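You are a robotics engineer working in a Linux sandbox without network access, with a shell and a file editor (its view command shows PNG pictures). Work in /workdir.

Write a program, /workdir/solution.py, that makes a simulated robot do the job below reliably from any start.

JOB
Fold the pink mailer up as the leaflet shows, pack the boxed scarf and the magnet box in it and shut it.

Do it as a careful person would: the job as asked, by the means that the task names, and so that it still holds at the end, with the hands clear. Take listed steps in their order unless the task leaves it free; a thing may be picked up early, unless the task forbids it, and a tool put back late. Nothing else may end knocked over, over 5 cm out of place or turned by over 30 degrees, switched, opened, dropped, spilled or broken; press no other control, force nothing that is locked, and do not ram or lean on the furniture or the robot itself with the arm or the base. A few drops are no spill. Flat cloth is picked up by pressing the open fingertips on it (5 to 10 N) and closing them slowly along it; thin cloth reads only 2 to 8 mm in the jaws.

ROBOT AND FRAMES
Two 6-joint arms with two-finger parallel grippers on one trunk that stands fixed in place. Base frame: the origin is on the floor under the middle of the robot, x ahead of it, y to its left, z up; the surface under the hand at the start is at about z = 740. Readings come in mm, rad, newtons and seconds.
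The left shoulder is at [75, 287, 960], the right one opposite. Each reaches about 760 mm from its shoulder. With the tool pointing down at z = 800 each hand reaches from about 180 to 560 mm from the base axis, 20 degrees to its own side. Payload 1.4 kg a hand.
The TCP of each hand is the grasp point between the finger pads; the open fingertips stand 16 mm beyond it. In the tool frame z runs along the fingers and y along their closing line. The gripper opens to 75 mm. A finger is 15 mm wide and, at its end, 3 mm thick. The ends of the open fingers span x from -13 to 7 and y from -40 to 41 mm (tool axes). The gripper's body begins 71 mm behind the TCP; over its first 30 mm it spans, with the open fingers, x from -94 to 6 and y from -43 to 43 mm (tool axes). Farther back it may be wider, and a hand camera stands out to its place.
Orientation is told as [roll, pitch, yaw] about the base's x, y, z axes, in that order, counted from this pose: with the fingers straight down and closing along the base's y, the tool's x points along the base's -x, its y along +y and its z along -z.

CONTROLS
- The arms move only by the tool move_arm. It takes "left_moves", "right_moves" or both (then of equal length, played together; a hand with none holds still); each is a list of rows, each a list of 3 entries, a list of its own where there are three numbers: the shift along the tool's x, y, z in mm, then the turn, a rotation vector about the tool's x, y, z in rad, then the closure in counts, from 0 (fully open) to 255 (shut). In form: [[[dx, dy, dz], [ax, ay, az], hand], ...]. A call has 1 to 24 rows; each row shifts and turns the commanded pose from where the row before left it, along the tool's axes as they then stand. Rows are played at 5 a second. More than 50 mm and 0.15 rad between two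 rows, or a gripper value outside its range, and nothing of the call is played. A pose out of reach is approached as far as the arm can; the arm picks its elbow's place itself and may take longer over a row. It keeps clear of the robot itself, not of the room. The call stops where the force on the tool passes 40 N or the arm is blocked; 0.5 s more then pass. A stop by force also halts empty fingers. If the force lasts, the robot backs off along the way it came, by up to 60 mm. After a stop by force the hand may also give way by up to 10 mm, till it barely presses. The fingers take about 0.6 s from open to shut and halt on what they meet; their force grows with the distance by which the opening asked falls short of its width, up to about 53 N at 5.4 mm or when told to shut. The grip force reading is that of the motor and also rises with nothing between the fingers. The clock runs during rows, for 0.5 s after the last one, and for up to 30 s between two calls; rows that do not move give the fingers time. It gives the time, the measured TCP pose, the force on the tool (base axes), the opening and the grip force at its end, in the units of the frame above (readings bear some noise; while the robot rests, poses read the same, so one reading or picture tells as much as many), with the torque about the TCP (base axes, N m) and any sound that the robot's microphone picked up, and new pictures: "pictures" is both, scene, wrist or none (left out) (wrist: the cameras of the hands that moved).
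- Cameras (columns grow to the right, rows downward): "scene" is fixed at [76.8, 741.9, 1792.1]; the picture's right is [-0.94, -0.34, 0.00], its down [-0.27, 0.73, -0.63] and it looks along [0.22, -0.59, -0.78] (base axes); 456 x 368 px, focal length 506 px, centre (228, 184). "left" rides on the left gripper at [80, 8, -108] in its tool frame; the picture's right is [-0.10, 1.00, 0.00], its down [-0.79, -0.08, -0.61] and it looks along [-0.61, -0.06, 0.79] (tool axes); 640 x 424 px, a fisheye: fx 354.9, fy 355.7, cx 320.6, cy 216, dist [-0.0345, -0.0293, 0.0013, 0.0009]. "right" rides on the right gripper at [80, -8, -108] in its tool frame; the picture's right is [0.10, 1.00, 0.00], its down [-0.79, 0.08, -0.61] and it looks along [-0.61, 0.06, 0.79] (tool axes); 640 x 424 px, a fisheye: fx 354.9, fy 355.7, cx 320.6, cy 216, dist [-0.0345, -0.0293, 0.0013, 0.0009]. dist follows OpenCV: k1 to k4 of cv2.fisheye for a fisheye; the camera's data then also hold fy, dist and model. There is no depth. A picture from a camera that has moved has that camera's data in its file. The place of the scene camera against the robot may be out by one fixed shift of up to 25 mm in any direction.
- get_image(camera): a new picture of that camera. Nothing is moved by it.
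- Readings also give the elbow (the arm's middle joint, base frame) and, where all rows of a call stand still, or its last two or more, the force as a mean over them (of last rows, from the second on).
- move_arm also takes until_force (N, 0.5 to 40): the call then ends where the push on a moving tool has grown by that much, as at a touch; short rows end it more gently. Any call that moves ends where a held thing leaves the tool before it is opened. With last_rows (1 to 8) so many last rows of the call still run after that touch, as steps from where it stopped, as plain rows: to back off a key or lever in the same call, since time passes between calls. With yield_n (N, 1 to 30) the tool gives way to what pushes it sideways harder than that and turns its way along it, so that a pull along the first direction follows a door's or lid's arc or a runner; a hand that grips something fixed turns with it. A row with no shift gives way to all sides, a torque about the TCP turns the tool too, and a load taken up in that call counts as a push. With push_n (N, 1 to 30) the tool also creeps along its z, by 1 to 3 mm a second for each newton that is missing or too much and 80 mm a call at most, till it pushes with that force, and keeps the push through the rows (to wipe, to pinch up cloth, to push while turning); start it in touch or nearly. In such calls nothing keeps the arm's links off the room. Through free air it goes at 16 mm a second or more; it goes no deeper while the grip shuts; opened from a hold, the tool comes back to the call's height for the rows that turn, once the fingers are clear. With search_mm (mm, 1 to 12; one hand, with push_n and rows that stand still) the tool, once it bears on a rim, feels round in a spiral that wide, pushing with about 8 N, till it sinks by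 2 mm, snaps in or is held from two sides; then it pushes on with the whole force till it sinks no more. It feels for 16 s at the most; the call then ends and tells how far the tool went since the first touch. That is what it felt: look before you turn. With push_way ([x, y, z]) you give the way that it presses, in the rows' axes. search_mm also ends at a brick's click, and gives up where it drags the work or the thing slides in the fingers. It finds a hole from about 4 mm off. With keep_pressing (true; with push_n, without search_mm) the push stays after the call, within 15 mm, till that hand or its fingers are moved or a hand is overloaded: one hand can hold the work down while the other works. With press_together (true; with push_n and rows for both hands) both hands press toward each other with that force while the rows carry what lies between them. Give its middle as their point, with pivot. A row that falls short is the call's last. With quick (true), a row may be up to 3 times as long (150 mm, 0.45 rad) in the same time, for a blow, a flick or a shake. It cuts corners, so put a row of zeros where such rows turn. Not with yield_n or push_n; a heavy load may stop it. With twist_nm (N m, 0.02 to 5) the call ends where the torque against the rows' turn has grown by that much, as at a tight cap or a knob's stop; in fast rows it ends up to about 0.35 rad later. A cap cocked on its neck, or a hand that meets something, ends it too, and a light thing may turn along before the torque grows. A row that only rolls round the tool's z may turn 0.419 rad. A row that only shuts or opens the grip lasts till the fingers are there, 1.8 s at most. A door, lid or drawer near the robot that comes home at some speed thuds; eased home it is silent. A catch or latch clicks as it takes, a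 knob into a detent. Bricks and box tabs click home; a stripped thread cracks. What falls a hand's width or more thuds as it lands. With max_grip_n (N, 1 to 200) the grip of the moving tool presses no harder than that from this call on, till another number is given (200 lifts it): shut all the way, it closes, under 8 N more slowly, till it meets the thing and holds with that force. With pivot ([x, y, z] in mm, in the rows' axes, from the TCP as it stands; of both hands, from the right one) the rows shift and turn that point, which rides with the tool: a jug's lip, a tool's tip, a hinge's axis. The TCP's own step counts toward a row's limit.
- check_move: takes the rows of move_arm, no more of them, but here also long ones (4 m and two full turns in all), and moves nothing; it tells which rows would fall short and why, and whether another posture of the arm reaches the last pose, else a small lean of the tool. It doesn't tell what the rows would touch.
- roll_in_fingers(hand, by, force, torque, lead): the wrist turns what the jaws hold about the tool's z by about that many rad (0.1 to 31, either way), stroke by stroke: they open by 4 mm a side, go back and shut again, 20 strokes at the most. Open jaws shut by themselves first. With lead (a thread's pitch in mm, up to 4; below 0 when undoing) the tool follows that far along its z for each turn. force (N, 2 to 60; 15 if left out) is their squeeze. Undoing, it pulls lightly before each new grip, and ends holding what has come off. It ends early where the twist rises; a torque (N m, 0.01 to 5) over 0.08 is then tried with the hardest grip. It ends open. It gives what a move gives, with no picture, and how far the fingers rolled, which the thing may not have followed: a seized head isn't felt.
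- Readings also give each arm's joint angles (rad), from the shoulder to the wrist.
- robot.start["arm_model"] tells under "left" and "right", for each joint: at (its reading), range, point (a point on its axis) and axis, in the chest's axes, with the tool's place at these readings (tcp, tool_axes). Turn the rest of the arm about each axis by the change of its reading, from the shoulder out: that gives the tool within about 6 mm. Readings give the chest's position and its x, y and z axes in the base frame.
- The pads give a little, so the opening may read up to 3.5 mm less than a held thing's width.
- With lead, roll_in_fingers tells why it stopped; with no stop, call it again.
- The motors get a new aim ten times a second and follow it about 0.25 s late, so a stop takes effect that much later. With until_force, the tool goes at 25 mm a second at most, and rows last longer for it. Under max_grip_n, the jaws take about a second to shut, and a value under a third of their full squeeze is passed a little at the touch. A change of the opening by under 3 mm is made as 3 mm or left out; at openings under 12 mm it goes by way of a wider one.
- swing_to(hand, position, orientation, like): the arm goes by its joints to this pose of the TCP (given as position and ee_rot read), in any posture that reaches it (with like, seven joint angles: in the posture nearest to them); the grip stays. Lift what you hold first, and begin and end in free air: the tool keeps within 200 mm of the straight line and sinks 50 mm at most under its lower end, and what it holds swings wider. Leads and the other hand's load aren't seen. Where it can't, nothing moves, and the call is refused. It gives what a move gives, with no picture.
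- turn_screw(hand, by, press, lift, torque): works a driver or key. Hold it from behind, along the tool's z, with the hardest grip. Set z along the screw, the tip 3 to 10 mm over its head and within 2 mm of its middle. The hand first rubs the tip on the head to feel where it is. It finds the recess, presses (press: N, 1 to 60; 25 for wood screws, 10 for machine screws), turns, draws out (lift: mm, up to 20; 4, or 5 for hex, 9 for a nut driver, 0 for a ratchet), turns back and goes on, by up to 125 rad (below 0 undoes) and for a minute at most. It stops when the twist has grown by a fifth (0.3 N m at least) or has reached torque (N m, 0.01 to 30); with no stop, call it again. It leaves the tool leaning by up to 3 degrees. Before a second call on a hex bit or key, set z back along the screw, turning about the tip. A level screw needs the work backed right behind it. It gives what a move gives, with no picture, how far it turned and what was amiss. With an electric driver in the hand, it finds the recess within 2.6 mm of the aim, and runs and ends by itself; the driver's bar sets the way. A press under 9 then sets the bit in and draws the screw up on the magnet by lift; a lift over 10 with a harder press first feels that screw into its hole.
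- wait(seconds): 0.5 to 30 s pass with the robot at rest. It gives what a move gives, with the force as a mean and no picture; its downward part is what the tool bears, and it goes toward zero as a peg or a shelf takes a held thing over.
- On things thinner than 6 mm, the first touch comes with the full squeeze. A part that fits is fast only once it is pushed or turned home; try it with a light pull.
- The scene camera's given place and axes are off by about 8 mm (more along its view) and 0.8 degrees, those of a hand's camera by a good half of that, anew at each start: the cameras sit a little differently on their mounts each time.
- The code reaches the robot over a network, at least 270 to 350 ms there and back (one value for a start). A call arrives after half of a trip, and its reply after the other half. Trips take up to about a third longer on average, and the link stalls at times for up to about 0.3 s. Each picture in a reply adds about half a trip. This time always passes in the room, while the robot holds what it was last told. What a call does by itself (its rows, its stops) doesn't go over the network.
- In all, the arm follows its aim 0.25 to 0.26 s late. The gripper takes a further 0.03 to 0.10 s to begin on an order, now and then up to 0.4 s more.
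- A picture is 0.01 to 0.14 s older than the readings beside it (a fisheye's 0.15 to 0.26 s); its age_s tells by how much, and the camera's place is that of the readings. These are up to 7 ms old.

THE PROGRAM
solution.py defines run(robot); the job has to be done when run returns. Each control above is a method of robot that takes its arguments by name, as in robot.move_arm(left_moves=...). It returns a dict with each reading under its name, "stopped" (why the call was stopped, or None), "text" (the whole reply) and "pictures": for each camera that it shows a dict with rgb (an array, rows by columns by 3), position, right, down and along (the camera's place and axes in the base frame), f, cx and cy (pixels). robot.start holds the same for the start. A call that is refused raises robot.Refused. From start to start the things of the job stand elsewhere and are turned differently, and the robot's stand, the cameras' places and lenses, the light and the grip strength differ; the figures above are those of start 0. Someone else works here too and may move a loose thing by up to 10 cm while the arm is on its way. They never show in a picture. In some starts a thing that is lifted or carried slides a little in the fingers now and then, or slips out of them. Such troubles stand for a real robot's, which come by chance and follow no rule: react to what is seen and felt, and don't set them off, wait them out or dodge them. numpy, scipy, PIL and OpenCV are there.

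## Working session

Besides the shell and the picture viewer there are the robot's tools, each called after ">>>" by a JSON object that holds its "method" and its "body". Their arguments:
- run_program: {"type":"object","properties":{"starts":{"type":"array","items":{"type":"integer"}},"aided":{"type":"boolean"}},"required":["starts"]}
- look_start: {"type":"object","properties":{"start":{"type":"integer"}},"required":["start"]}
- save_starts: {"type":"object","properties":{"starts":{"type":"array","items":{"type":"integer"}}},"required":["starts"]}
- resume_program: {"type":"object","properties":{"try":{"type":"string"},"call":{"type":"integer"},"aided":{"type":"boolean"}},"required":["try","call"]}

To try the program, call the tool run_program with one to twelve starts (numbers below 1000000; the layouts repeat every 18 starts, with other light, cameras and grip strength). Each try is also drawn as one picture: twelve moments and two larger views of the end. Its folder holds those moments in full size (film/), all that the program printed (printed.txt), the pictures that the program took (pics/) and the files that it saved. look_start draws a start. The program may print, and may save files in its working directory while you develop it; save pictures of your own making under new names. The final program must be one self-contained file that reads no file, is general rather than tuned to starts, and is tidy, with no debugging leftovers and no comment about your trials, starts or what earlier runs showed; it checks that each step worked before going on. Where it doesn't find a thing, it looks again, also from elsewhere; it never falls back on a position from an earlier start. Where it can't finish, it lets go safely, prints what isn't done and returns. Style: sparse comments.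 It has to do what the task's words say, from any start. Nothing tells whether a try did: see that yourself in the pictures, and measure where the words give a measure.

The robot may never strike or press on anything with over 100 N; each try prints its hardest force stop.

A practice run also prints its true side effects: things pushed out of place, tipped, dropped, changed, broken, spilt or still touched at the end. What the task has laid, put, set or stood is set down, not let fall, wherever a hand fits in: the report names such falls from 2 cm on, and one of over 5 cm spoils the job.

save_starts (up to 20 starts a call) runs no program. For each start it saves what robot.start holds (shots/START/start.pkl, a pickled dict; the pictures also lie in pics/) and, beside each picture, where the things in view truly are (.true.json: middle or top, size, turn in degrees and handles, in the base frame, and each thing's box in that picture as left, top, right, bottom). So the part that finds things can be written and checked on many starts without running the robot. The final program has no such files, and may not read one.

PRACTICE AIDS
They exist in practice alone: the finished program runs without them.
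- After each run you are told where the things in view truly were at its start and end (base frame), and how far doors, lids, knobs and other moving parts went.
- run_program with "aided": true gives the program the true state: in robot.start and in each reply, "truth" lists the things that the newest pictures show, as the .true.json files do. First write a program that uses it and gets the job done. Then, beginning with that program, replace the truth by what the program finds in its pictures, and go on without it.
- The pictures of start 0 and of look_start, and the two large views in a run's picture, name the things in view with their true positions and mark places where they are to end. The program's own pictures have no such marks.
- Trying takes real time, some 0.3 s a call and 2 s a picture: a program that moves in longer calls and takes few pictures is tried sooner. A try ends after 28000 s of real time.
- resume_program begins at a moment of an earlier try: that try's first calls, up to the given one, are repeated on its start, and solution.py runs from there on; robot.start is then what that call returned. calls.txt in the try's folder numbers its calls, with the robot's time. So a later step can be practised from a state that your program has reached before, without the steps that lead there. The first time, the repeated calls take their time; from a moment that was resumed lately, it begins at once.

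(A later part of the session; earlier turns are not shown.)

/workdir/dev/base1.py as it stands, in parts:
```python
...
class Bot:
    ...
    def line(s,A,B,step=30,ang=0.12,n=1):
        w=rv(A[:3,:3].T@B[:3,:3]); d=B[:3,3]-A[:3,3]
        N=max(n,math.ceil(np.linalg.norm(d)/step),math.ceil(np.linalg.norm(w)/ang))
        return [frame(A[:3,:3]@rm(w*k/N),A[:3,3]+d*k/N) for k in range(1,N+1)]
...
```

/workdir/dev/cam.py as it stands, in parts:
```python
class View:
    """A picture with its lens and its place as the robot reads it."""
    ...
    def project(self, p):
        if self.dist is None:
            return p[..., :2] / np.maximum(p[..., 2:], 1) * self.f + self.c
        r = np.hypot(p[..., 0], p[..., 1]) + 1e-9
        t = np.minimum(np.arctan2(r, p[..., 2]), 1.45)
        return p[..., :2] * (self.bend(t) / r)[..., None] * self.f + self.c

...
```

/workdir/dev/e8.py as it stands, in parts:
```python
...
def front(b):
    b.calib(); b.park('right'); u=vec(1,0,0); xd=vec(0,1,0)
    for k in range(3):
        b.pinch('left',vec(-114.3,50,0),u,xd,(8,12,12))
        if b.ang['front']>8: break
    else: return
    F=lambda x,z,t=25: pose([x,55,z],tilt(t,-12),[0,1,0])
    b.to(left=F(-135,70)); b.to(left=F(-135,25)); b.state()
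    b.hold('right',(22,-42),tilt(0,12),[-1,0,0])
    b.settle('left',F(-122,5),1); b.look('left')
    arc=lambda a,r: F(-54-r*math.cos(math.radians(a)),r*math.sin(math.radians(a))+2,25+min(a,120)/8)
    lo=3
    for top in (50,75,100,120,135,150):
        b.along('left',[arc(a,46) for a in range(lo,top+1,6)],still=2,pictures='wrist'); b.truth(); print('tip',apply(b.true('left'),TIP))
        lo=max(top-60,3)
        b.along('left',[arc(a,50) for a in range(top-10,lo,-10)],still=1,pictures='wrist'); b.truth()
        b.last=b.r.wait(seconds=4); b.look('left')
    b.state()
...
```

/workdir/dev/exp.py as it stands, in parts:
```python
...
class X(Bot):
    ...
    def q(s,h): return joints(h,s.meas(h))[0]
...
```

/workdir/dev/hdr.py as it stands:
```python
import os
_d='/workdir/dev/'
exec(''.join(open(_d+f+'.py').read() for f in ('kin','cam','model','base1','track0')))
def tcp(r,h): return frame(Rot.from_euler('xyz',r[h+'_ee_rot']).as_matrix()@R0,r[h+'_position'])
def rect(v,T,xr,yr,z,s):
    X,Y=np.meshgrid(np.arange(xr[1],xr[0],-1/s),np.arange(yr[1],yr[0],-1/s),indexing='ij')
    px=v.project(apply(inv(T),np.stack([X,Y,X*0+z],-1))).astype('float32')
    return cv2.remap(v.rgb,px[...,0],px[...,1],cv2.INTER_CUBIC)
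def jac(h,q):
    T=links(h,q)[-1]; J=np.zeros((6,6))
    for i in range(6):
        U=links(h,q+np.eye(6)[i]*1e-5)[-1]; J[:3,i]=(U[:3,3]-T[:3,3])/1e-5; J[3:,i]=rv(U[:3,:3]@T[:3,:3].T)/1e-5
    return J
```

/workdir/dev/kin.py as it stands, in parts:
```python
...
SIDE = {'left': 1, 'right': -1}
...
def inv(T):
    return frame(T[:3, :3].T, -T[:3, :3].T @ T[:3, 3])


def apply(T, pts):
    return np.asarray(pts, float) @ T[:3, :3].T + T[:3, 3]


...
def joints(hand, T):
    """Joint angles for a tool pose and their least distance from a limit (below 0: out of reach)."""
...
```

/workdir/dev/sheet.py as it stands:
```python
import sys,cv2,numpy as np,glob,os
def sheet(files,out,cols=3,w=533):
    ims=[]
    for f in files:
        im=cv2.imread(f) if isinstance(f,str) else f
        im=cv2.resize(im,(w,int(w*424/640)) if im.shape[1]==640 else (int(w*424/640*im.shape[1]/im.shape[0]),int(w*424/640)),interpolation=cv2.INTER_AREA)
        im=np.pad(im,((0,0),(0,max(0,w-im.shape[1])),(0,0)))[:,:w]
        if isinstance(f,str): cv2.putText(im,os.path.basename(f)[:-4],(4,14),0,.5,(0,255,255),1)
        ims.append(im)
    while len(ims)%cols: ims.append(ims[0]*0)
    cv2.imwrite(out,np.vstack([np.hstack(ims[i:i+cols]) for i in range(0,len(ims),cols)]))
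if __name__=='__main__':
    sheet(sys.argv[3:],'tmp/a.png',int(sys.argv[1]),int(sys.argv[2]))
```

>>> {"method": "run_program", "body": {"starts": [1,3,15,17], "aided": true}}

```text
start 1: the program ran to its end; ended at 36 s after 18 calls; force stops 0; side effects: mailer is still touched; picture: runs/010_start1/film.png
truly, at the start (base frame, mm): pink mailer middle [431.0, 20.0, 741.0], turned -90.0 degrees; boxed scarf middle [508.0, 365.0, 749.0], turned -76.0 degrees; pink mailer inside top [435.0, 20.0, 743.0], turned -90.0 degrees; magnet box middle [501.0, -305.0, 748.0], turned -91.0 degrees; pink mailer right front ear middle [348.0, -89.0, 741.0], turned to -0.0 degrees (shut 90.0, open 0.0); pink mailer front wall middle [347.0, 20.0, 741.0], turned to 0.0 degrees (shut 90.0, open 0.0); pink mailer right outer wall middle [431.0, -99.0, 741.0], turned to -0.0 degrees (shut 90.0, open 0.0); pink mailer right wall top middle [431.0, -133.0, 741.0], turned to 0.0 degrees (shut 90.0, open 0.0); pink mailer right inner wall middle [431.0, -166.0, 741.0], turned to 0.0 degrees (shut 90.0, open 0.0); pink mailer left front ear middle [348.0, 129.0, 741.0], turned to -0.0 degrees (shut 90.0, open 0.0); pink mailer right back ear middle [514.0, -88.0, 741.0], turned to 0.0 degrees (shut 90.0, open 0.0); pink mailer back wall middle [516.0, 20.0, 741.0], turned to -0.0 degrees (shut 90.0, open 0.0); pink mailer left outer wall middle [431.0, 139.0, 741.0], turned to -0.0 degrees (shut 90.0, open 0.0); pink mailer left wall top middle [431.0, 173.0, 741.0], turned to 0.0 degrees (shut 90.0, open 0.0); pink mailer left inner wall middle [431.0, 206.0, 741.0], turned to 0.0 degrees (shut 90.0, open 0.0); pink mailer left back ear middle [514.0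, 129.0, 741.0], turned to 0.0 degrees (shut 90.0, open 0.0)
truly, at the end (base frame, mm): pink mailer middle [430.0, 20.0, 742.0], turned -90.0 degrees; boxed scarf middle [508.0, 365.0, 749.0], turned -76.0 degrees; pink mailer inside top [434.0, 20.0, 743.0], turned -90.0 degrees; magnet box middle [501.0, -305.0, 748.0], turned -91.0 degrees; pink mailer front wall middle [346.0, 20.0, 743.0], turned to 2.6 degrees (shut 90.0, open 0.0); pink mailer left front ear middle [347.0, 129.0, 743.0], turned to 0.0 degrees (shut 90.0, open 0.0); pink mailer left outer wall middle [430.0, 139.0, 742.0], turned to 0.1 degrees (shut 90.0, open 0.0); pink mailer left wall top middle [430.0, 173.0, 742.0], turned to -0.0 degrees (shut 90.0, open 0.0); pink mailer left inner wall middle [430.0, 206.0, 742.0], turned to -0.0 degrees (shut 90.0, open 0.0); pink mailer right front ear middle [347.0, -88.0, 743.0], turned to 0.0 degrees (shut 90.0, open 0.0); pink mailer back wall middle [515.0, 20.0, 742.0], turned to -0.0 degrees (shut 90.0, open 0.0); pink mailer left back ear middle [513.0, 129.0, 742.0], turned to 0.0 degrees (shut 90.0, open 0.0); pink mailer right outer wall middle [430.0, -99.0, 742.0], turned to 0.1 degrees (shut 90.0, open 0.0); pink mailer right wall top middle [430.0, -132.0, 742.0], turned to -0.0 degrees (shut 90.0, open 0.0); pink mailer right back ear middle [514.0, -88.0, 742.0], turned to 0.1 degrees (shut 90.0, open 0.0); pink mailer lid middle [598.0, 20.0, 742.0], turned to 0.0 degrees (shut 90.0, open 0.0)
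truly, parts that move: pink mailer right front ear turns from 90 (shut) to 0 (open) degrees: -0 at the start, -0 to -0 on the way, 0 at the end; pink mailer front wall turns from 90 (shut) to 0 (open) degrees: 0 at the start, 0 to 9 on the way, 2.6 at the end; pink mailer right outer wall turns from 90 (shut) to 0 (open) degrees: -0 at the start, -0 to 0.1 on the way, 0.1 at the end; pink mailer right wall top turns from 90 (shut) to 0 (open) degrees: 0 at the start, 0 to 0 on the way, -0 at the end; pink mailer right inner wall turns from 90 (shut) to 0 (open) degrees: 0 at the start, 0 to 0 on the way, -0 at the end; pink mailer left front ear turns from 90 (shut) to 0 (open) degrees: -0 at the start, -0 to -0 on the way, 0 at the end; pink mailer right back ear turns from 90 (shut) to 0 (open) degrees: 0 at the start, 0 to 0.1 on the way, 0.1 at the end; pink mailer back wall turns from 90 (shut) to 0 (open) degrees: -0 at the start, -0 to -0 on the way, -0 at the end
Traceback (most recent call last):
  File "solution.py", line 446, in pinch
    s.roll(h,u,r,P,step=2); s.look(h); print('tips',*s.tips(h,u),'grip',s.last[h+'_grip_force'])
    ~~~~~~^^^^^^^^^^^^^^^^
  File "solution.py", line 430, in roll
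    return s.play({h:Q},push_n=P,push_way=(T[:3,:3].T@DOWN).tolist(),still=still,**kw)
           ~~~~~~^^^^^^^^^^^^^^^^^^^^^^^^^^^^^^^^^^^^^^^^^^^^^^^^^^^^^^^^^^^^^^^^^^^^^
  File "solution.py", line 221, in play
    if joints(h,T)[1]<0: print('UNREACH',h,T[:3,3],joints(h,T)); s.save(); raise SystemExit
                                                                           ^^^^^^^^^^^^^^^^
SystemExit

start 3: the program ran to its end; ended at 98 s after 62 calls; force stops 0; side effects: mailer is still touched; picture: runs/010_start3/film.png
truly, at the start (base frame, mm): pink mailer middle [431.0, 20.0, 741.0], turned -90.0 degrees; boxed scarf middle [455.0, 356.0, 749.0], turned -77.0 degrees; pink mailer inside top [435.0, 20.0, 743.0], turned -90.0 degrees; magnet box middle [462.0, -308.0, 748.0], turned -95.0 degrees; pink mailer right front ear middle [348.0, -89.0, 741.0], turned to -0.0 degrees (shut 90.0, open 0.0); pink mailer front wall middle [347.0, 20.0, 741.0], turned to 0.0 degrees (shut 90.0, open 0.0); pink mailer right outer wall middle [431.0, -99.0, 741.0], turned to -0.0 degrees (shut 90.0, open 0.0); pink mailer right wall top middle [431.0, -133.0, 741.0], turned to 0.0 degrees (shut 90.0, open 0.0); pink mailer right inner wall middle [431.0, -166.0, 741.0], turned to 0.0 degrees (shut 90.0, open 0.0); pink mailer left front ear middle [348.0, 129.0, 741.0], turned to -0.0 degrees (shut 90.0, open 0.0); pink mailer right back ear middle [514.0, -89.0, 741.0], turned to 0.0 degrees (shut 90.0, open 0.0); pink mailer back wall middle [516.0, 20.0, 741.0], turned to -0.0 degrees (shut 90.0, open 0.0); pink mailer left outer wall middle [431.0, 139.0, 741.0], turned to -0.0 degrees (shut 90.0, open 0.0); pink mailer left inner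 wall middle [431.0, 206.0, 741.0], turned to 0.0 degrees (shut 90.0, open 0.0); pink mailer left wall top middle [431.0, 173.0, 741.0], turned to 0.0 degrees (shut 90.0, open 0.0); pink mailer right lid wing middle [599.0, -79.0, 741.0], turned to 0.0 degrees (shut 90.0, open 0.0)
truly, at the end (base frame, mm): pink mailer middle [432.0, 20.0, 741.0], turned -90.0 degrees; boxed scarf middle [455.0, 356.0, 749.0], turned -77.0 degrees; pink mailer inside top [436.0, 20.0, 743.0], turned -90.0 degrees; magnet box middle [462.0, -308.0, 748.0], turned -95.0 degrees; pink mailer left wall top middle [432.0, 172.0, 742.0], turned to 6.7 degrees (shut 90.0, open 0.0); pink mailer left outer wall middle [432.0, 139.0, 741.0], turned to 0.0 degrees (shut 90.0, open 0.0); pink mailer left inner wall middle [432.0, 205.0, 749.0], turned to 6.8 degrees (shut 90.0, open 0.0); pink mailer back wall middle [516.0, 20.0, 741.0], turned to 0.0 degrees (shut 90.0, open 0.0); pink mailer front wall middle [347.0, 20.0, 742.0], turned to 0.1 degrees (shut 90.0, open 0.0); pink mailer left back ear middle [515.0, 128.0, 742.0], turned to 0.0 degrees (shut 90.0, open 0.0); pink mailer right outer wall middle [432.0, -99.0, 742.0], turned to 0.1 degrees (shut 90.0, open 0.0); pink mailer left front ear middle [348.0, 128.0, 742.0], turned to 0.0 degrees (shut 90.0, open 0.0); pink mailer right back ear middle [515.0, -89.0, 741.0], turned to 0.0 degrees (shut 90.0, open 0.0); pink mailer right front ear middle [348.0, -89.0, 742.0], turned to 0.0 degrees (shut 90.0, open 0.0); pink mailer right wall top middle [432.0, -133.0, 742.0], turned to -0.0 degrees (shut 90.0, open 0.0); pink mailer right inner wall middle [432.0, -166.0, 742.0], turned to -0.0 degrees (shut 90.0, open 0.0)
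truly, parts that move: pink mailer right front ear turns from 90 (shut) to 0 (open) degrees: -0 at the start, -0 to -0 on the way, 0 at the end; pink mailer front wall turns from 90 (shut) to 0 (open) degrees: 0 at the start, 0 to 0.1 on the way, 0.1 at the end; pink mailer right outer wall turns from 90 (shut) to 0 (open) degrees: -0 at the start, -0 to 0.1 on the way, 0.1 at the end; pink mailer right wall top turns from 90 (shut) to 0 (open) degrees: 0 at the start, 0 to 0 on the way, -0 at the end; pink mailer right inner wall turns from 90 (shut) to 0 (open) degrees: 0 at the start, 0 to 0 on the way, -0 at the end; pink mailer left front ear turns from 90 (shut) to 0 (open) degrees: -0 at the start, -0 to -0 on the way, 0 at the end; pink mailer right back ear turns from 90 (shut) to 0 (open) degrees: 0 at the start, 0 to 0 on the way, 0 at the end; pink mailer back wall turns from 90 (shut) to 0 (open) degrees: -0 at the start, -0 to -0 on the way, 0 at the end

start 15: the program ran to its end; ended at 111 s after 72 calls; force stops 0; side effects: none; picture: runs/010_start15/film.png
truly, at the start (base frame, mm): pink mailer middle [431.0, 20.0, 741.0], turned -90.0 degrees; boxed scarf middle [498.0, 335.0, 749.0], turned -117.0 degrees; pink mailer inside top [435.0, 20.0, 743.0], turned -90.0 degrees; magnet box middle [469.0, -305.0, 748.0], turned -101.0 degrees; pink mailer right front ear middle [348.0, -89.0, 741.0], turned to -0.0 degrees (shut 90.0, open 0.0); pink mailer left front ear middle [348.0, 129.0, 741.0], turned to -0.0 degrees (shut 90.0, open 0.0); pink mailer front wall middle [347.0, 20.0, 741.0], turned to 0.0 degrees (shut 90.0, open 0.0); pink mailer right outer wall middle [431.0, -99.0, 741.0], turned to -0.0 degrees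 (shut 90.0, open 0.0); pink mailer right wall top middle [431.0, -133.0, 741.0], turned to 0.0 degrees (shut 90.0, open 0.0); pink mailer left outer wall middle [431.0, 139.0, 741.0], turned to -0.0 degrees (shut 90.0, open 0.0); pink mailer right inner wall middle [431.0, -166.0, 741.0], turned to 0.0 degrees (shut 90.0, open 0.0); pink mailer left wall top middle [431.0, 173.0, 741.0], turned to 0.0 degrees (shut 90.0, open 0.0); pink mailer left inner wall middle [431.0, 206.0, 741.0], turned to 0.0 degrees (shut 90.0, open 0.0); pink mailer right back ear middle [514.0, -88.0, 741.0], turned to 0.0 degrees (shut 90.0, open 0.0); pink mailer left back ear middle [514.0, 129.0, 741.0], turned to 0.0 degrees (shut 90.0, open 0.0); pink mailer back wall middle [516.0, 20.0, 741.0], turned to -0.0 degrees (shut 90.0, open 0.0)
truly, at the end (base frame, mm): pink mailer middle [431.0, 24.0, 742.0], turned -90.0 degrees; boxed scarf middle [498.0, 335.0, 749.0], turned -117.0 degrees; pink mailer inside top [435.0, 23.0, 743.0], turned -90.0 degrees; magnet box middle [469.0, -305.0, 748.0], turned -101.0 degrees; pink mailer left front ear middle [349.0, 133.0, 744.0], turned to 5.3 degrees (shut 90.0, open 0.0); pink mailer left outer wall middle [432.0, 143.0, 742.0], turned to 0.0 degrees (shut 90.0, open 0.0); pink mailer front wall middle [347.0, 24.0, 742.0], turned to 0.0 degrees (shut 90.0, open 0.0); pink mailer left wall top middle [432.0, 176.0, 742.0], turned to -0.0 degrees (shut 90.0, open 0.0); pink mailer left inner wall middle [432.0, 210.0, 742.0], turned to -0.0 degrees (shut 90.0, open 0.0); pink mailer left back ear middle [515.0, 132.0, 742.0], turned to 0.0 degrees (shut 90.0, open 0.0); pink mailer back wall middle [516.0, 23.0, 742.0], turned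 to -0.0 degrees (shut 90.0, open 0.0); pink mailer right front ear middle [347.0, -85.0, 742.0], turned to 0.0 degrees (shut 90.0, open 0.0); pink mailer right outer wall middle [430.0, -95.0, 742.0], turned to 0.0 degrees (shut 90.0, open 0.0); pink mailer right inner wall middle [430.0, -163.0, 742.0], turned to -0.0 degrees (shut 90.0, open 0.0); pink mailer left lid wing middle [600.0, 122.0, 742.0], turned to 0.0 degrees (shut 90.0, open 0.0); pink mailer right wall top middle [430.0, -129.0, 742.0], turned to -0.0 degrees (shut 90.0, open 0.0)
truly, parts that move: pink mailer right front ear turns from 90 (shut) to 0 (open) degrees: -0 at the start, -0 to -0 on the way, 0 at the end; pink mailer left front ear turns from 90 (shut) to 0 (open) degrees: -0 at the start, -0 to 15.6 on the way, 5.3 at the end; pink mailer front wall turns from 90 (shut) to 0 (open) degrees: 0 at the start, 0 to 0 on the way, 0 at the end; pink mailer right outer wall turns from 90 (shut) to 0 (open) degrees: -0 at the start, -0 to -0 on the way, 0 at the end; pink mailer right wall top turns from 90 (shut) to 0 (open) degrees: 0 at the start, 0 to 0 on the way, -0 at the end; pink mailer left outer wall turns from 90 (shut) to 0 (open) degrees: -0 at the start, -0 to 0.1 on the way, 0 at the end; pink mailer right inner wall turns from 90 (shut) to 0 (open) degrees: 0 at the start, 0 to 0 on the way, -0 at the end; pink mailer left wall top turns from 90 (shut) to 0 (open) degrees: 0 at the start, 0 to 0 on the way, -0 at the end

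start 17: the program ran to its end; ended at 147 s after 86 calls; force stops 0; side effects: none; picture: runs/010_start17/film.png
truly, at the start (base frame, mm): pink mailer middle [431.0, 20.0, 741.0], turned -90.0 degrees; boxed scarf middle [457.0, 341.0, 749.0], turned -82.0 degrees; pink mailer inside top [435.0, 20.0, 743.0], turned -90.0 degrees; magnet box middle [488.0, -309.0, 748.0], turned -91.0 degrees; pink mailer left front ear middle [348.0, 129.0, 741.0], turned to -0.0 degrees (shut 90.0, open 0.0); pink mailer front wall middle [347.0, 20.0, 741.0], turned to 0.0 degrees (shut 90.0, open 0.0); pink mailer left outer wall middle [431.0, 139.0, 741.0], turned to -0.0 degrees (shut 90.0, open 0.0); pink mailer left wall top middle [431.0, 173.0, 741.0], turned to 0.0 degrees (shut 90.0, open 0.0); pink mailer left inner wall middle [431.0, 206.0, 741.0], turned to 0.0 degrees (shut 90.0, open 0.0); pink mailer left back ear middle [514.0, 129.0, 741.0], turned to 0.0 degrees (shut 90.0, open 0.0); pink mailer right front ear middle [348.0, -89.0, 741.0], turned to -0.0 degrees (shut 90.0, open 0.0); pink mailer back wall middle [516.0, 20.0, 741.0], turned to -0.0 degrees (shut 90.0, open 0.0); pink mailer right outer wall middle [431.0, -99.0, 741.0], turned to -0.0 degrees (shut 90.0, open 0.0); pink mailer right wall top middle [431.0, -133.0, 741.0], turned to 0.0 degrees (shut 90.0, open 0.0); pink mailer left lid wing middle [599.0, 120.0, 741.0], turned to 0.0 degrees (shut 90.0, open 0.0); pink mailer right back ear middle [514.0, -88.0, 741.0], turned to 0.0 degrees (shut 90.0, open 0.0)
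truly, at the end (base frame, mm): pink mailer middle [431.0, 20.0, 741.0], turned -90.0 degrees; boxed scarf middle [457.0, 341.0, 749.0], turned -82.0 degrees; pink mailer inside top [435.0, 20.0, 743.0], turned -90.0 degrees; magnet box middle [488.0, -309.0, 748.0], turned -91.0 degrees; pink mailer left front ear middle [348.0, 129.0, 741.0], turned to -0.0 degrees (shut 90.0, open 0.0); pink mailer left outer wall middle [431.0, 139.0, 741.0], turned to -0.0 degrees (shut 90.0, open 0.0); pink mailer front wall middle [347.0, 20.0, 741.0], turned to 0.0 degrees (shut 90.0, open 0.0); pink mailer left wall top middle [431.0, 173.0, 741.0], turned to 0.0 degrees (shut 90.0, open 0.0); pink mailer left inner wall middle [431.0, 206.0, 741.0], turned to 0.0 degrees (shut 90.0, open 0.0); pink mailer right front ear middle [348.0, -89.0, 741.0], turned to -0.0 degrees (shut 90.0, open 0.0); pink mailer right wall top middle [431.0, -133.0, 741.0], turned to 0.0 degrees (shut 90.0, open 0.0); pink mailer right outer wall middle [431.0, -99.0, 741.0], turned to -0.0 degrees (shut 90.0, open 0.0); pink mailer right inner wall middle [431.0, -166.0, 741.0], turned to 0.0 degrees (shut 90.0, open 0.0); pink mailer left back ear middle [514.0, 129.0, 741.0], turned to 0.0 degrees (shut 90.0, open 0.0); pink mailer back wall middle [516.0, 20.0, 741.0], turned to -0.0 degrees (shut 90.0, open 0.0); pink mailer right back ear middle [514.0, -88.0, 741.0], turned to 0.0 degrees (shut 90.0, open 0.0)
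truly, parts that move: pink mailer left front ear turns from 90 (shut) to 0 (open) degrees: -0 at the start, -0 to -0 on the way, -0 at the end; pink mailer front wall turns from 90 (shut) to 0 (open) degrees: 0 at the start, 0 to 0 on the way, 0 at the end; pink mailer left outer wall turns from 90 (shut) to 0 (open) degrees: -0 at the start, -0 to -0 on the way, -0 at the end; pink mailer left wall top turns from 90 (shut) to 0 (open) degrees: 0 at the start, 0 to 0 on the way, 0 at the end; pink mailer left inner wall turns from 90 (shut) to 0 (open) degrees: 0 at the start, 0 to 0 on the way, 0 at the end; pink mailer left back ear turns from 90 (shut) to 0 (open) degrees: 0 at the start, 0 to 0 on the way, 0 at the end; pink mailer right front ear turns from 90 (shut) to 0 (open) degrees: -0 at the start, -0 to -0 on the way, -0 at the end; pink mailer back wall turns from 90 (shut) to 0 (open) degrees: -0 at the start, -0 to -0 on the way, -0 at the end
```

```bash
cd /workdir; for s in 1 3 15; do echo == $s; grep -E "truth|tip[s ]|grip|!|UNRE" runs/010_start$s/out.txt | grep -v look | cut -c1-170 | uniq | tail -n +2; done
```

```text
== 1
tips [-43.5  48.6   2.7] [-118.1   49.5    0.1]
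    truth {} ([431.0, 20.0, 741.0], -90.0, 0)
tips [-43.5  48.7   2.7] [-118.1   49.4    0.8]
    truth {} ([431.0, 20.0, 741.0], -90.0, 0)
tips [-43.9  48.7   2.7] [-113.9   49.5    0.5] grip 8.6
    truth {'front': 9.0} ([431.0, 20.0, 741.0], -90.0, 0)
tips [-44.   48.8   3. ] [-113.3   49.4    9.9] grip 7.3
    truth {'front': 2.6} ([430.0, 20.0, 742.0], -90.0, 0)
tips [-47.9  48.9   3.2] [-100.1   49.3   19.7] grip 0.1
UNREACH left [366.   76.7 773.4] (array([ 0.6,  1.3,  0.8,  1.6,  1.3, -1. ]), np.float64(-0.0418704039871407))
== 3
tips [  0.4 141.8   8.9] [ -0.2 216.2   1.1]
    truth {} ([431.0, 20.0, 741.0], -90.0, 0)
tips [ -0.8 139.9   5.2] [ -0.5 214.8   1.1]
    truth {'outerL': 3.6, 'topL': 3.7, 'innerL': 3.4} ([431.0, 20.0, 741.0], -90.0, 0)
tips [ -1.  138.4  20.2] [ -0.5 213.3  16.4]
    truth {'outerL': 3.9, 'topL': 14.5, 'innerL': 14.2} ([431.0, 20.0, 741.0], -90.0, 0)
tips [ -1.4 130.6  40.8] [ -0.3 205.6  38.3]
    truth {'topL': 7.0, 'innerL': 7.4} ([431.0, 20.0, 741.0], -90.0, 0)
tips [ -0.6 113.6  56.6] [  0.5 187.6  54.6]
    truth {'topL': 7.0, 'innerL': 7.4} ([431.0, 20.0, 741.0], -90.0, 0)
tips [ -1.  142.5   8.7] [ -0.9 216.9   1. ]
    truth {'topL': 7.1, 'innerL': 7.6} ([431.0, 20.0, 741.0], -90.0, 0)
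tips [ -1.6 140.1   3.6] [ -1.1 215.1   1. ]
    truth {'topL': 14.9, 'innerL': 15.7} ([431.0, 20.0, 741.0], -90.0, 0)
tips [ -1.1 133.7  20.5] [ -0.9 208.6  17. ]
    truth {'topL': 26.6, 'innerL': 27.3} ([431.0, 20.0, 741.0], -90.0, 0)
tips [ -1.  116.7  41.9] [ -0.9 191.6  37.4]
   ! ['left hand out of reach, approached as far as the arm can: row 7 (row 7: the arm would meet the other arm; short by 3.0 mm and 0.0 rad)']
    truth {'outerL': 9.6, 'topL': 22.1, 'innerL': 21.9} ([431.0, 20.0, 741.0], -90.0, 0)
tips [ -0.  118.3  48.2] [  1.1 192.3  47.4]
    truth {'topL': 9.7, 'innerL': 10.2} ([431.0, 20.0, 741.0], -90.0, 0)
    truth {'topL': 1.3, 'innerL': 2.4} ([431.0, 20.0, 741.0], -90.0, 0)
    truth {'topL': 6.7, 'innerL': 6.8} ([431.0, 20.0, 741.0], -90.0, 0)
    truth {'topL': 6.7, 'innerL': 6.8} ([432.0, 20.0, 741.0], -90.0, 0)
== 15
    truth {} ([431.0, 20.0, 742.0], -90.0, 0)
tips [-81.   63.9   3.4] [-81.5 138.8   0.6]
    truth {} ([431.0, 20.0, 742.0], -90.0, 0)
tips [-81.   63.9   3.3] [-81.4 138.7   1. ]
    truth {} ([431.0, 20.0, 742.0], -90.0, 0)
tips [-81.   63.9   3.3] [-81.4 138.8   1.5]
    truth {} ([431.0, 20.0, 742.0], -90.0, 0)
tips [-81.   64.2   3.4] [-81.6 134.3   1.7] grip 9.2
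    truth {'fearL': 14.1} ([431.0, 20.0, 742.0], -90.0, 0)
tips [-81.   64.2   3.8] [-81.5 132.7  13.7] grip 4.9
    truth {'fearL': 1.0} ([431.0, 21.0, 742.0], -90.0, 0)
tips [-80.7  68.3   4.3] [-80.7 117.2  22.6] grip 0.1
    truth {'fearL': 1.0} ([431.0, 21.0, 742.0], -90.0, 0)
tips [-80.7  68.    4.8] [-80.8 112.   32.8] grip 0.1
    truth {'fearL': 1.0} ([431.0, 23.0, 742.0], -90.0, 0)
tips [-79.6  63.3   3.3] [-79.5 138.1   0.5]
    truth {'fearL': 1.0} ([431.0, 23.0, 742.0], -90.0, 0)
tips [-79.7  63.3   3.3] [-79.5 138.1   0.6]
    truth {'fearL': 1.0} ([431.0, 23.0, 742.0], -90.0, 0)
tips [-79.7  63.3   3.3] [-79.2 138.    1.7]
    truth {'fearL': 1.2} ([431.0, 23.0, 742.0], -90.0, 0)
tips [-79.8  64.2   3.4] [-79.4 134.3   1.8] grip 9.7
    truth {'fearL': 15.1} ([431.0, 23.0, 742.0], -90.0, 0)
tips [-79.7  64.2   3.8] [-79.3 132.8  13.8] grip 4.8
    truth {'fearL': 1.8} ([431.0, 23.0, 742.0], -90.0, 0)
tips [-79.8  68.6   4.4] [-79.1 117.7  22.3] grip 0.1
    truth {'fearL': 1.8} ([431.0, 23.0, 742.0], -90.0, 0)
tips [-79.9  68.3   4.8] [-79.4 112.4  32.7] grip 0.1
    truth {'fearL': 1.8} ([431.0, 24.0, 742.0], -91.0, 0)
tips [-81.1  64.2   3.4] [-81.2 139.1   0.7]
    truth {'fearL': 1.8} ([431.0, 24.0, 742.0], -91.0, 0)
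tips [-81.1  64.3   3.4] [-81.1 138.9   1.1]
    truth {'fearL': 1.8} ([431.0, 24.0, 742.0], -91.0, 0)
tips [-81.1  64.3   3.5] [-80.7 139.    1.9]
    truth {'fearL': 1.8} ([431.0, 24.0, 742.0], -91.0, 0)
tips [-81.1  64.5   3.4] [-80.9 134.4   1.6] grip 5.1
    truth {'fearL': 15.6} ([431.0, 24.0, 742.0], -91.0, 0)
tips [-81.5  66.5   3.8] [-80.8 132.9  13.6] grip 7.1
    truth {'fearL': 5.3} ([431.0, 23.0, 742.0], -90.0, 0)
tips [-81.   72.6   4.6] [-80.3 121.5  22.9] grip 0.1
    truth {'fearL': 5.3} ([431.0, 23.0, 742.0], -90.0, 0)
tips [-80.9  72.3   4.7] [-79.9 116.2  33. ] grip 0.1
    truth {'fearL': 5.3} ([431.0, 24.0, 742.0], -90.0, 0)
```

```bash
cd /workdir; cat > tmp/fr.py <<'EOF'
exec(open('dev/hdr.py').read())
np.set_printoptions(precision=2)
L=pickle.load(open('runs/010_start17/log.pkl','rb'))[2:53]
for h in SIDE:
    qc=np.degrees([joints(h,c[h])[0] for c,r in L]); q=np.degrees([joints(h,tcp(r,h))[0] for c,r in L])
    e=q-qc; d=np.diff(qc,axis=0)
    print(h)
    for j in range(6):
        best=None
        for dl in np.arange(0,2,.05):
            x=qc[0,j]; P=[]
            for k in range(1,len(qc)):
                x=np.clip(x,qc[k,j]-dl,qc[k,j]+dl); P.append(x)
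            r=q[1:,j]-P
            if best is None or r[3:].std()<best[0]: best=(r[3:].std(),dl,r[3:].mean())
        print(j,'rms %.2f dead %.2f bias %.2f raw %.2f'%(*best,e[:,j].std()))
    if h=='left':
        for k in range(1,24): print(d[k-1],e[k])
EOF
python tmp/fr.py; ls runs/010_start17/pics/*.png | tr '\n' ' '
```

```text
left
0 rms 0.15 dead 0.05 bias 0.07 raw 0.15
1 rms 0.20 dead 0.25 bias 0.02 raw 0.33
2 rms 0.30 dead 0.15 bias -0.05 raw 0.33
3 rms 0.27 dead 0.50 bias 0.16 raw 0.54
4 rms 0.14 dead 0.60 bias 0.19 raw 0.60
5 rms 0.16 dead 0.50 bias 0.09 raw 0.53
[-0.28  0.74 -0.52 -0.27 -0.12 -0.7 ] [ 0.22 -0.4  -0.31  1.13  0.52  0.77]
[ 0.83  0.32 -1.45  1.93  4.44  3.37] [ 0.05 -0.53  0.26 -0.13 -0.36 -0.5 ]
[ -3.52  -3.75  11.11  -8.27 -10.12  -1.17] [0.02 0.22 0.21 0.4  0.94 0.37]
[ 3.1   2.65 -9.46  6.97  6.28 -1.93] [-0.4  -0.29  0.3  -0.35 -0.57  0.34]
[-2.83  1.64 -2.9   3.57 -4.81 -3.37] [-0.04 -0.6   0.52 -0.72  0.97  0.52]
[  7.39  -5.82  10.83 -14.14   9.61  -0.6 ] [-0.11  0.04  0.16  0.46 -0.51  0.51]
[-5.09  3.28 -5.86  8.88 -5.93  2.87] [-0.05 -0.45  0.45 -0.48  0.7  -0.54]
[ 0.8   2.43 -2.08  1.83  2.71  0.52] [-0.02 -0.61  0.53 -0.66 -0.34 -0.42]
[-3.2   0.95  2.96 -8.54 -2.59  6.69] [ 0.02 -0.6   0.16  0.82  0.83 -0.63]
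[0. 0. 0. 0. 0. 0.] [-0.03 -0.58  0.22  0.65  0.61 -0.61]
[ 3.03 -1.6  -4.19  9.39  2.01 -5.18] [-0.12 -0.07  0.24 -0.18 -0.46  0.36]
[-2.13  0.43 -0.9   1.46 -3.65 -2.81] [ 0.22 -0.37  0.34 -0.24  1.08  0.81]
[ 2.35  1.42  0.4   3.46 -1.66  1.14] [-0.02 -0.35  0.41 -0.68  0.54 -0.5 ]
[-0.76 -2.76  1.49 -5.88  3.62  2.25] [ 0.13  0.18  0.13  0.42 -0.34 -0.5 ]
[-1.12  0.45  1.79 -2.03 -0.59 -0.24] [ 0.2  -0.24  0.39  0.04  0.24 -0.18]
[ -3.39   2.26   0.7    2.47 -10.23 -13.14] [ 0.42 -0.33  0.29 -0.66  0.96  1.02]
[ 4.6  -3.08 -1.09 -1.87 11.3  11.83] [ 0.27  0.34 -0.16  0.34 -0.56 -0.16]
[-0.7  -1.48  2.21 -0.51 -2.38  0.24] [ 0.46  0.37 -0.44  0.59  0.84 -0.01]
[-3.77  0.67 -5.25  2.37 -2.94 -4.41] [-0.02 -0.13  0.31 -0.34  0.88  0.52]
[0. 0. 0. 0. 0. 0.] [-0.   -0.13  0.27 -0.35  0.89  0.53]
[ 4.61  0.54  3.44 -1.72  5.14  5.27] [-0.19 -0.31 -0.36  0.87 -0.5  -0.52]
[-0.45  0.05 -0.26 -0.9   1.12  0.48] [-0.08 -0.34 -0.05  0.65 -0.38 -0.49]
[ -5.22   2.09  -2.92   0.51  -9.55 -10.84] [ 0.09 -0.08 -0.17  0.29  0.88  0.77]
right
0 rms 0.14 dead 0.05 bias -0.14 raw 0.15
1 rms 0.19 dead 0.25 bias 0.04 raw 0.32
2 rms 0.28 dead 0.25 bias 0.05 raw 0.36
3 rms 0.29 dead 0.60 bias -0.09 raw 0.64
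4 rms 0.12 dead 0.50 bias -0.02 raw 0.51
5 rms 0.16 dead 0.55 bias -0.02 raw 0.56
runs/010_start17/pics/000_left.png runs/010_start17/pics/000_right.png runs/010_start17/pics/000_scene.png runs/010_start17/pics/001_left.png runs/010_start17/pics/001_right.png runs/010_start17/pics/002_left.png runs/010_start17/pics/002_right.png runs/010_start17/pics/073_left.png runs/010_start17/pics/075_right.png runs/010_start17/pics/076_scene.png runs/010_start17/pics/078_right.png runs/010_start17/pics/082_left.png runs/010_start17/pics/084_right.png runs/010_start17/pics/085_scene.png runs/010_start17/pics/087_right.png runs/010_start17/pics/091_left.png runs/010_start17/pics/093_right.png runs/010_start17/pics/094_scene.png runs/010_start17/pics/096_right.png runs/010_start17/pics/100_left.png runs/010_start17/pics/102_right.png runs/010_start17/pics/103_scene.png runs/010_start17/pics/105_right.png 
```

```bash
cd /workdir; python dev/sheet.py 2 800 runs/010_start17/pics/{075,078,087,096}_right.png
```

```text
(no output)
```

View /workdir/tmp/a.png

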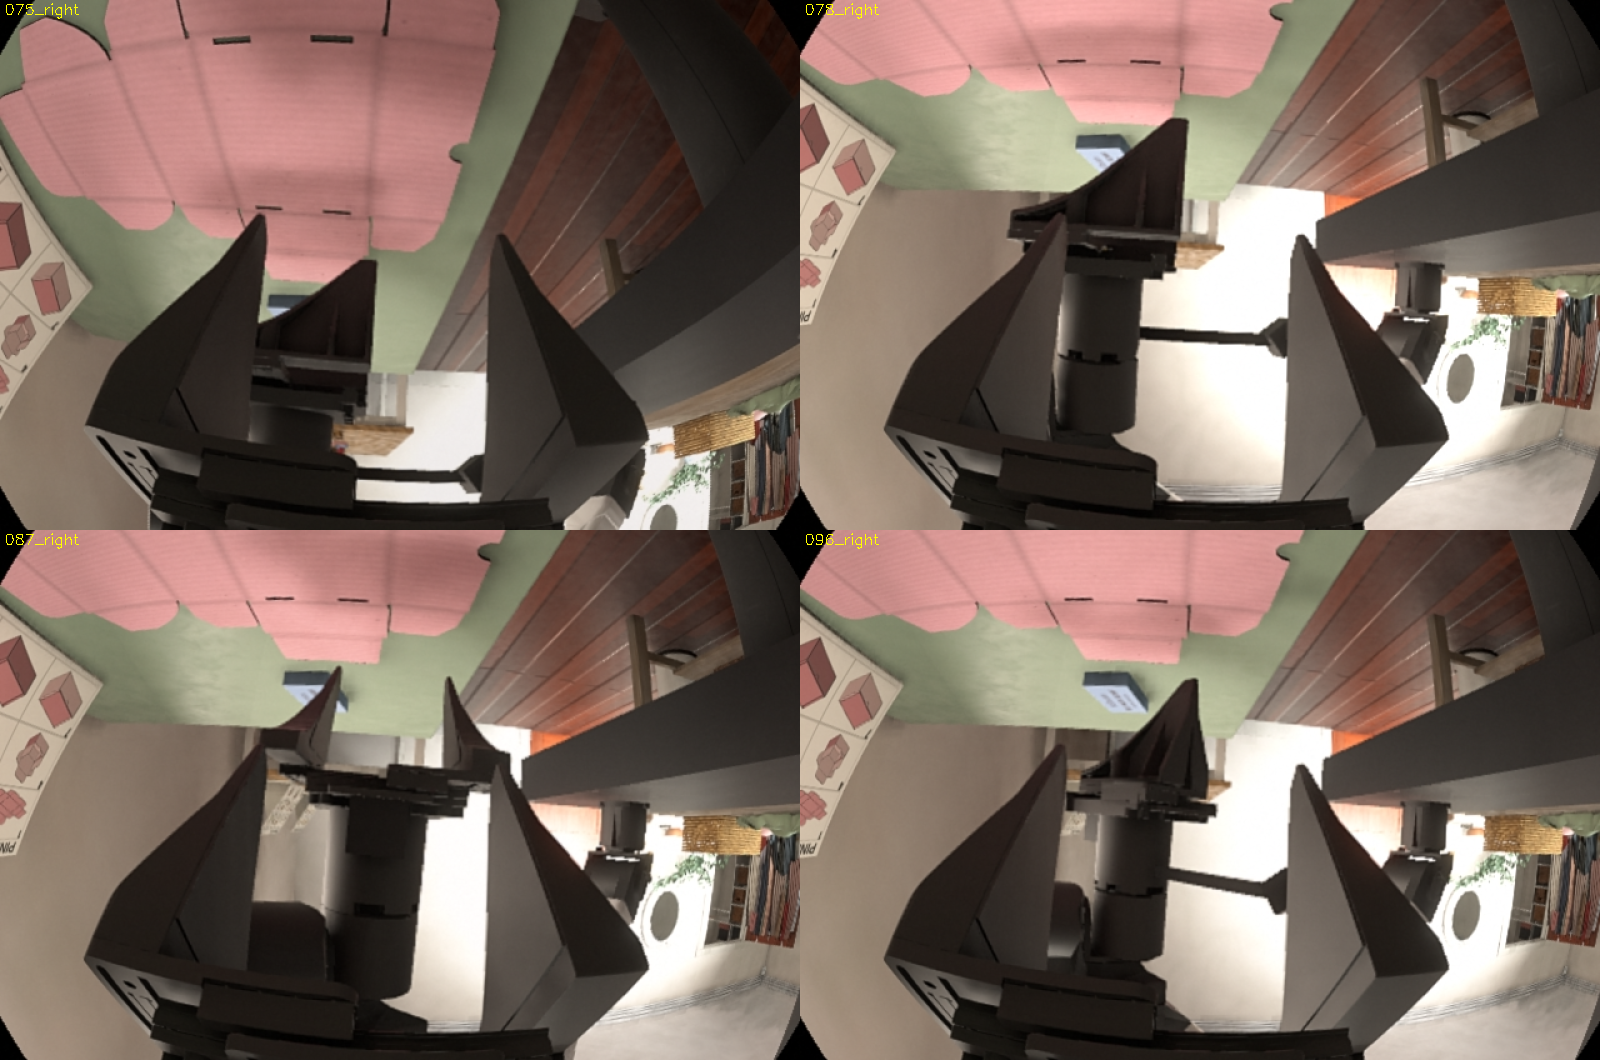

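```bash
cd /workdir; cat > tmp/hand.py <<'EOF'
exec(open('dev/hdr.py').read())
L=pickle.load(open('runs/010_start17/log.pkl','rb'))
F=[(i,r['fit'],r) for i,(c,r) in enumerate(L) if 'fit' in r and i>50]
print([(i,f[0]) for i,f,r in F])
def plane(k,kl,axis,off):
    _,fl,_=F[kl]; TL=fl[1]@inv(fl[2]); _,fr,r=F[k]; v=View(r['pictures']['right'])
    s=3.2; A,B=np.meshgrid(np.arange(-130,120,1/s),np.arange(-215,25,1/s))
    P=np.stack([A,A*0+off,B],-1) if axis==0 else np.stack([A*0+off,A,B],-1)
    px=v.project(apply(inv(fr[1])@TL,P)).astype('float32'); im=cv2.remap(v.rgb[...,::-1],px[...,0],px[...,1],cv2.INTER_CUBIC)
    im=(255*(im/255.)**.55).astype('uint8')
    for a in range(-120,120,20):
        x=int((a+130)*s); cv2.line(im,(x,0),(x,2000),(0,200,255) if a else (0,0,255),1); cv2.putText(im,str(a),(x+2,12),0,.4,(0,0,255),1)
    for b in range(-200,25,20):
        y=int((b+215)*s); cv2.line(im,(0,y),(2000,y),(0,200,255) if b else (0,0,255),1); cv2.putText(im,str(b),(2,y-2),0,.4,(0,0,255),1)
    print(apply(inv(TL),fr[1][:3,3]))
    return im
cv2.imwrite('tmp/a.png',np.hstack([plane(2,0,0,-38),plane(5,3,1,-44)]))
EOF
python tmp/hand.py
```

```text
[(55, 'left'), (57, 'right'), (60, 'right'), (63, 'left'), (65, 'right'), (68, 'right'), (71, 'left'), (73, 'right'), (76, 'right'), (79, 'left'), (81, 'right'), (84, 'right')]
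[  -1.  -303.   -89.3]
[-298.6   -0.2  -95.9]
```

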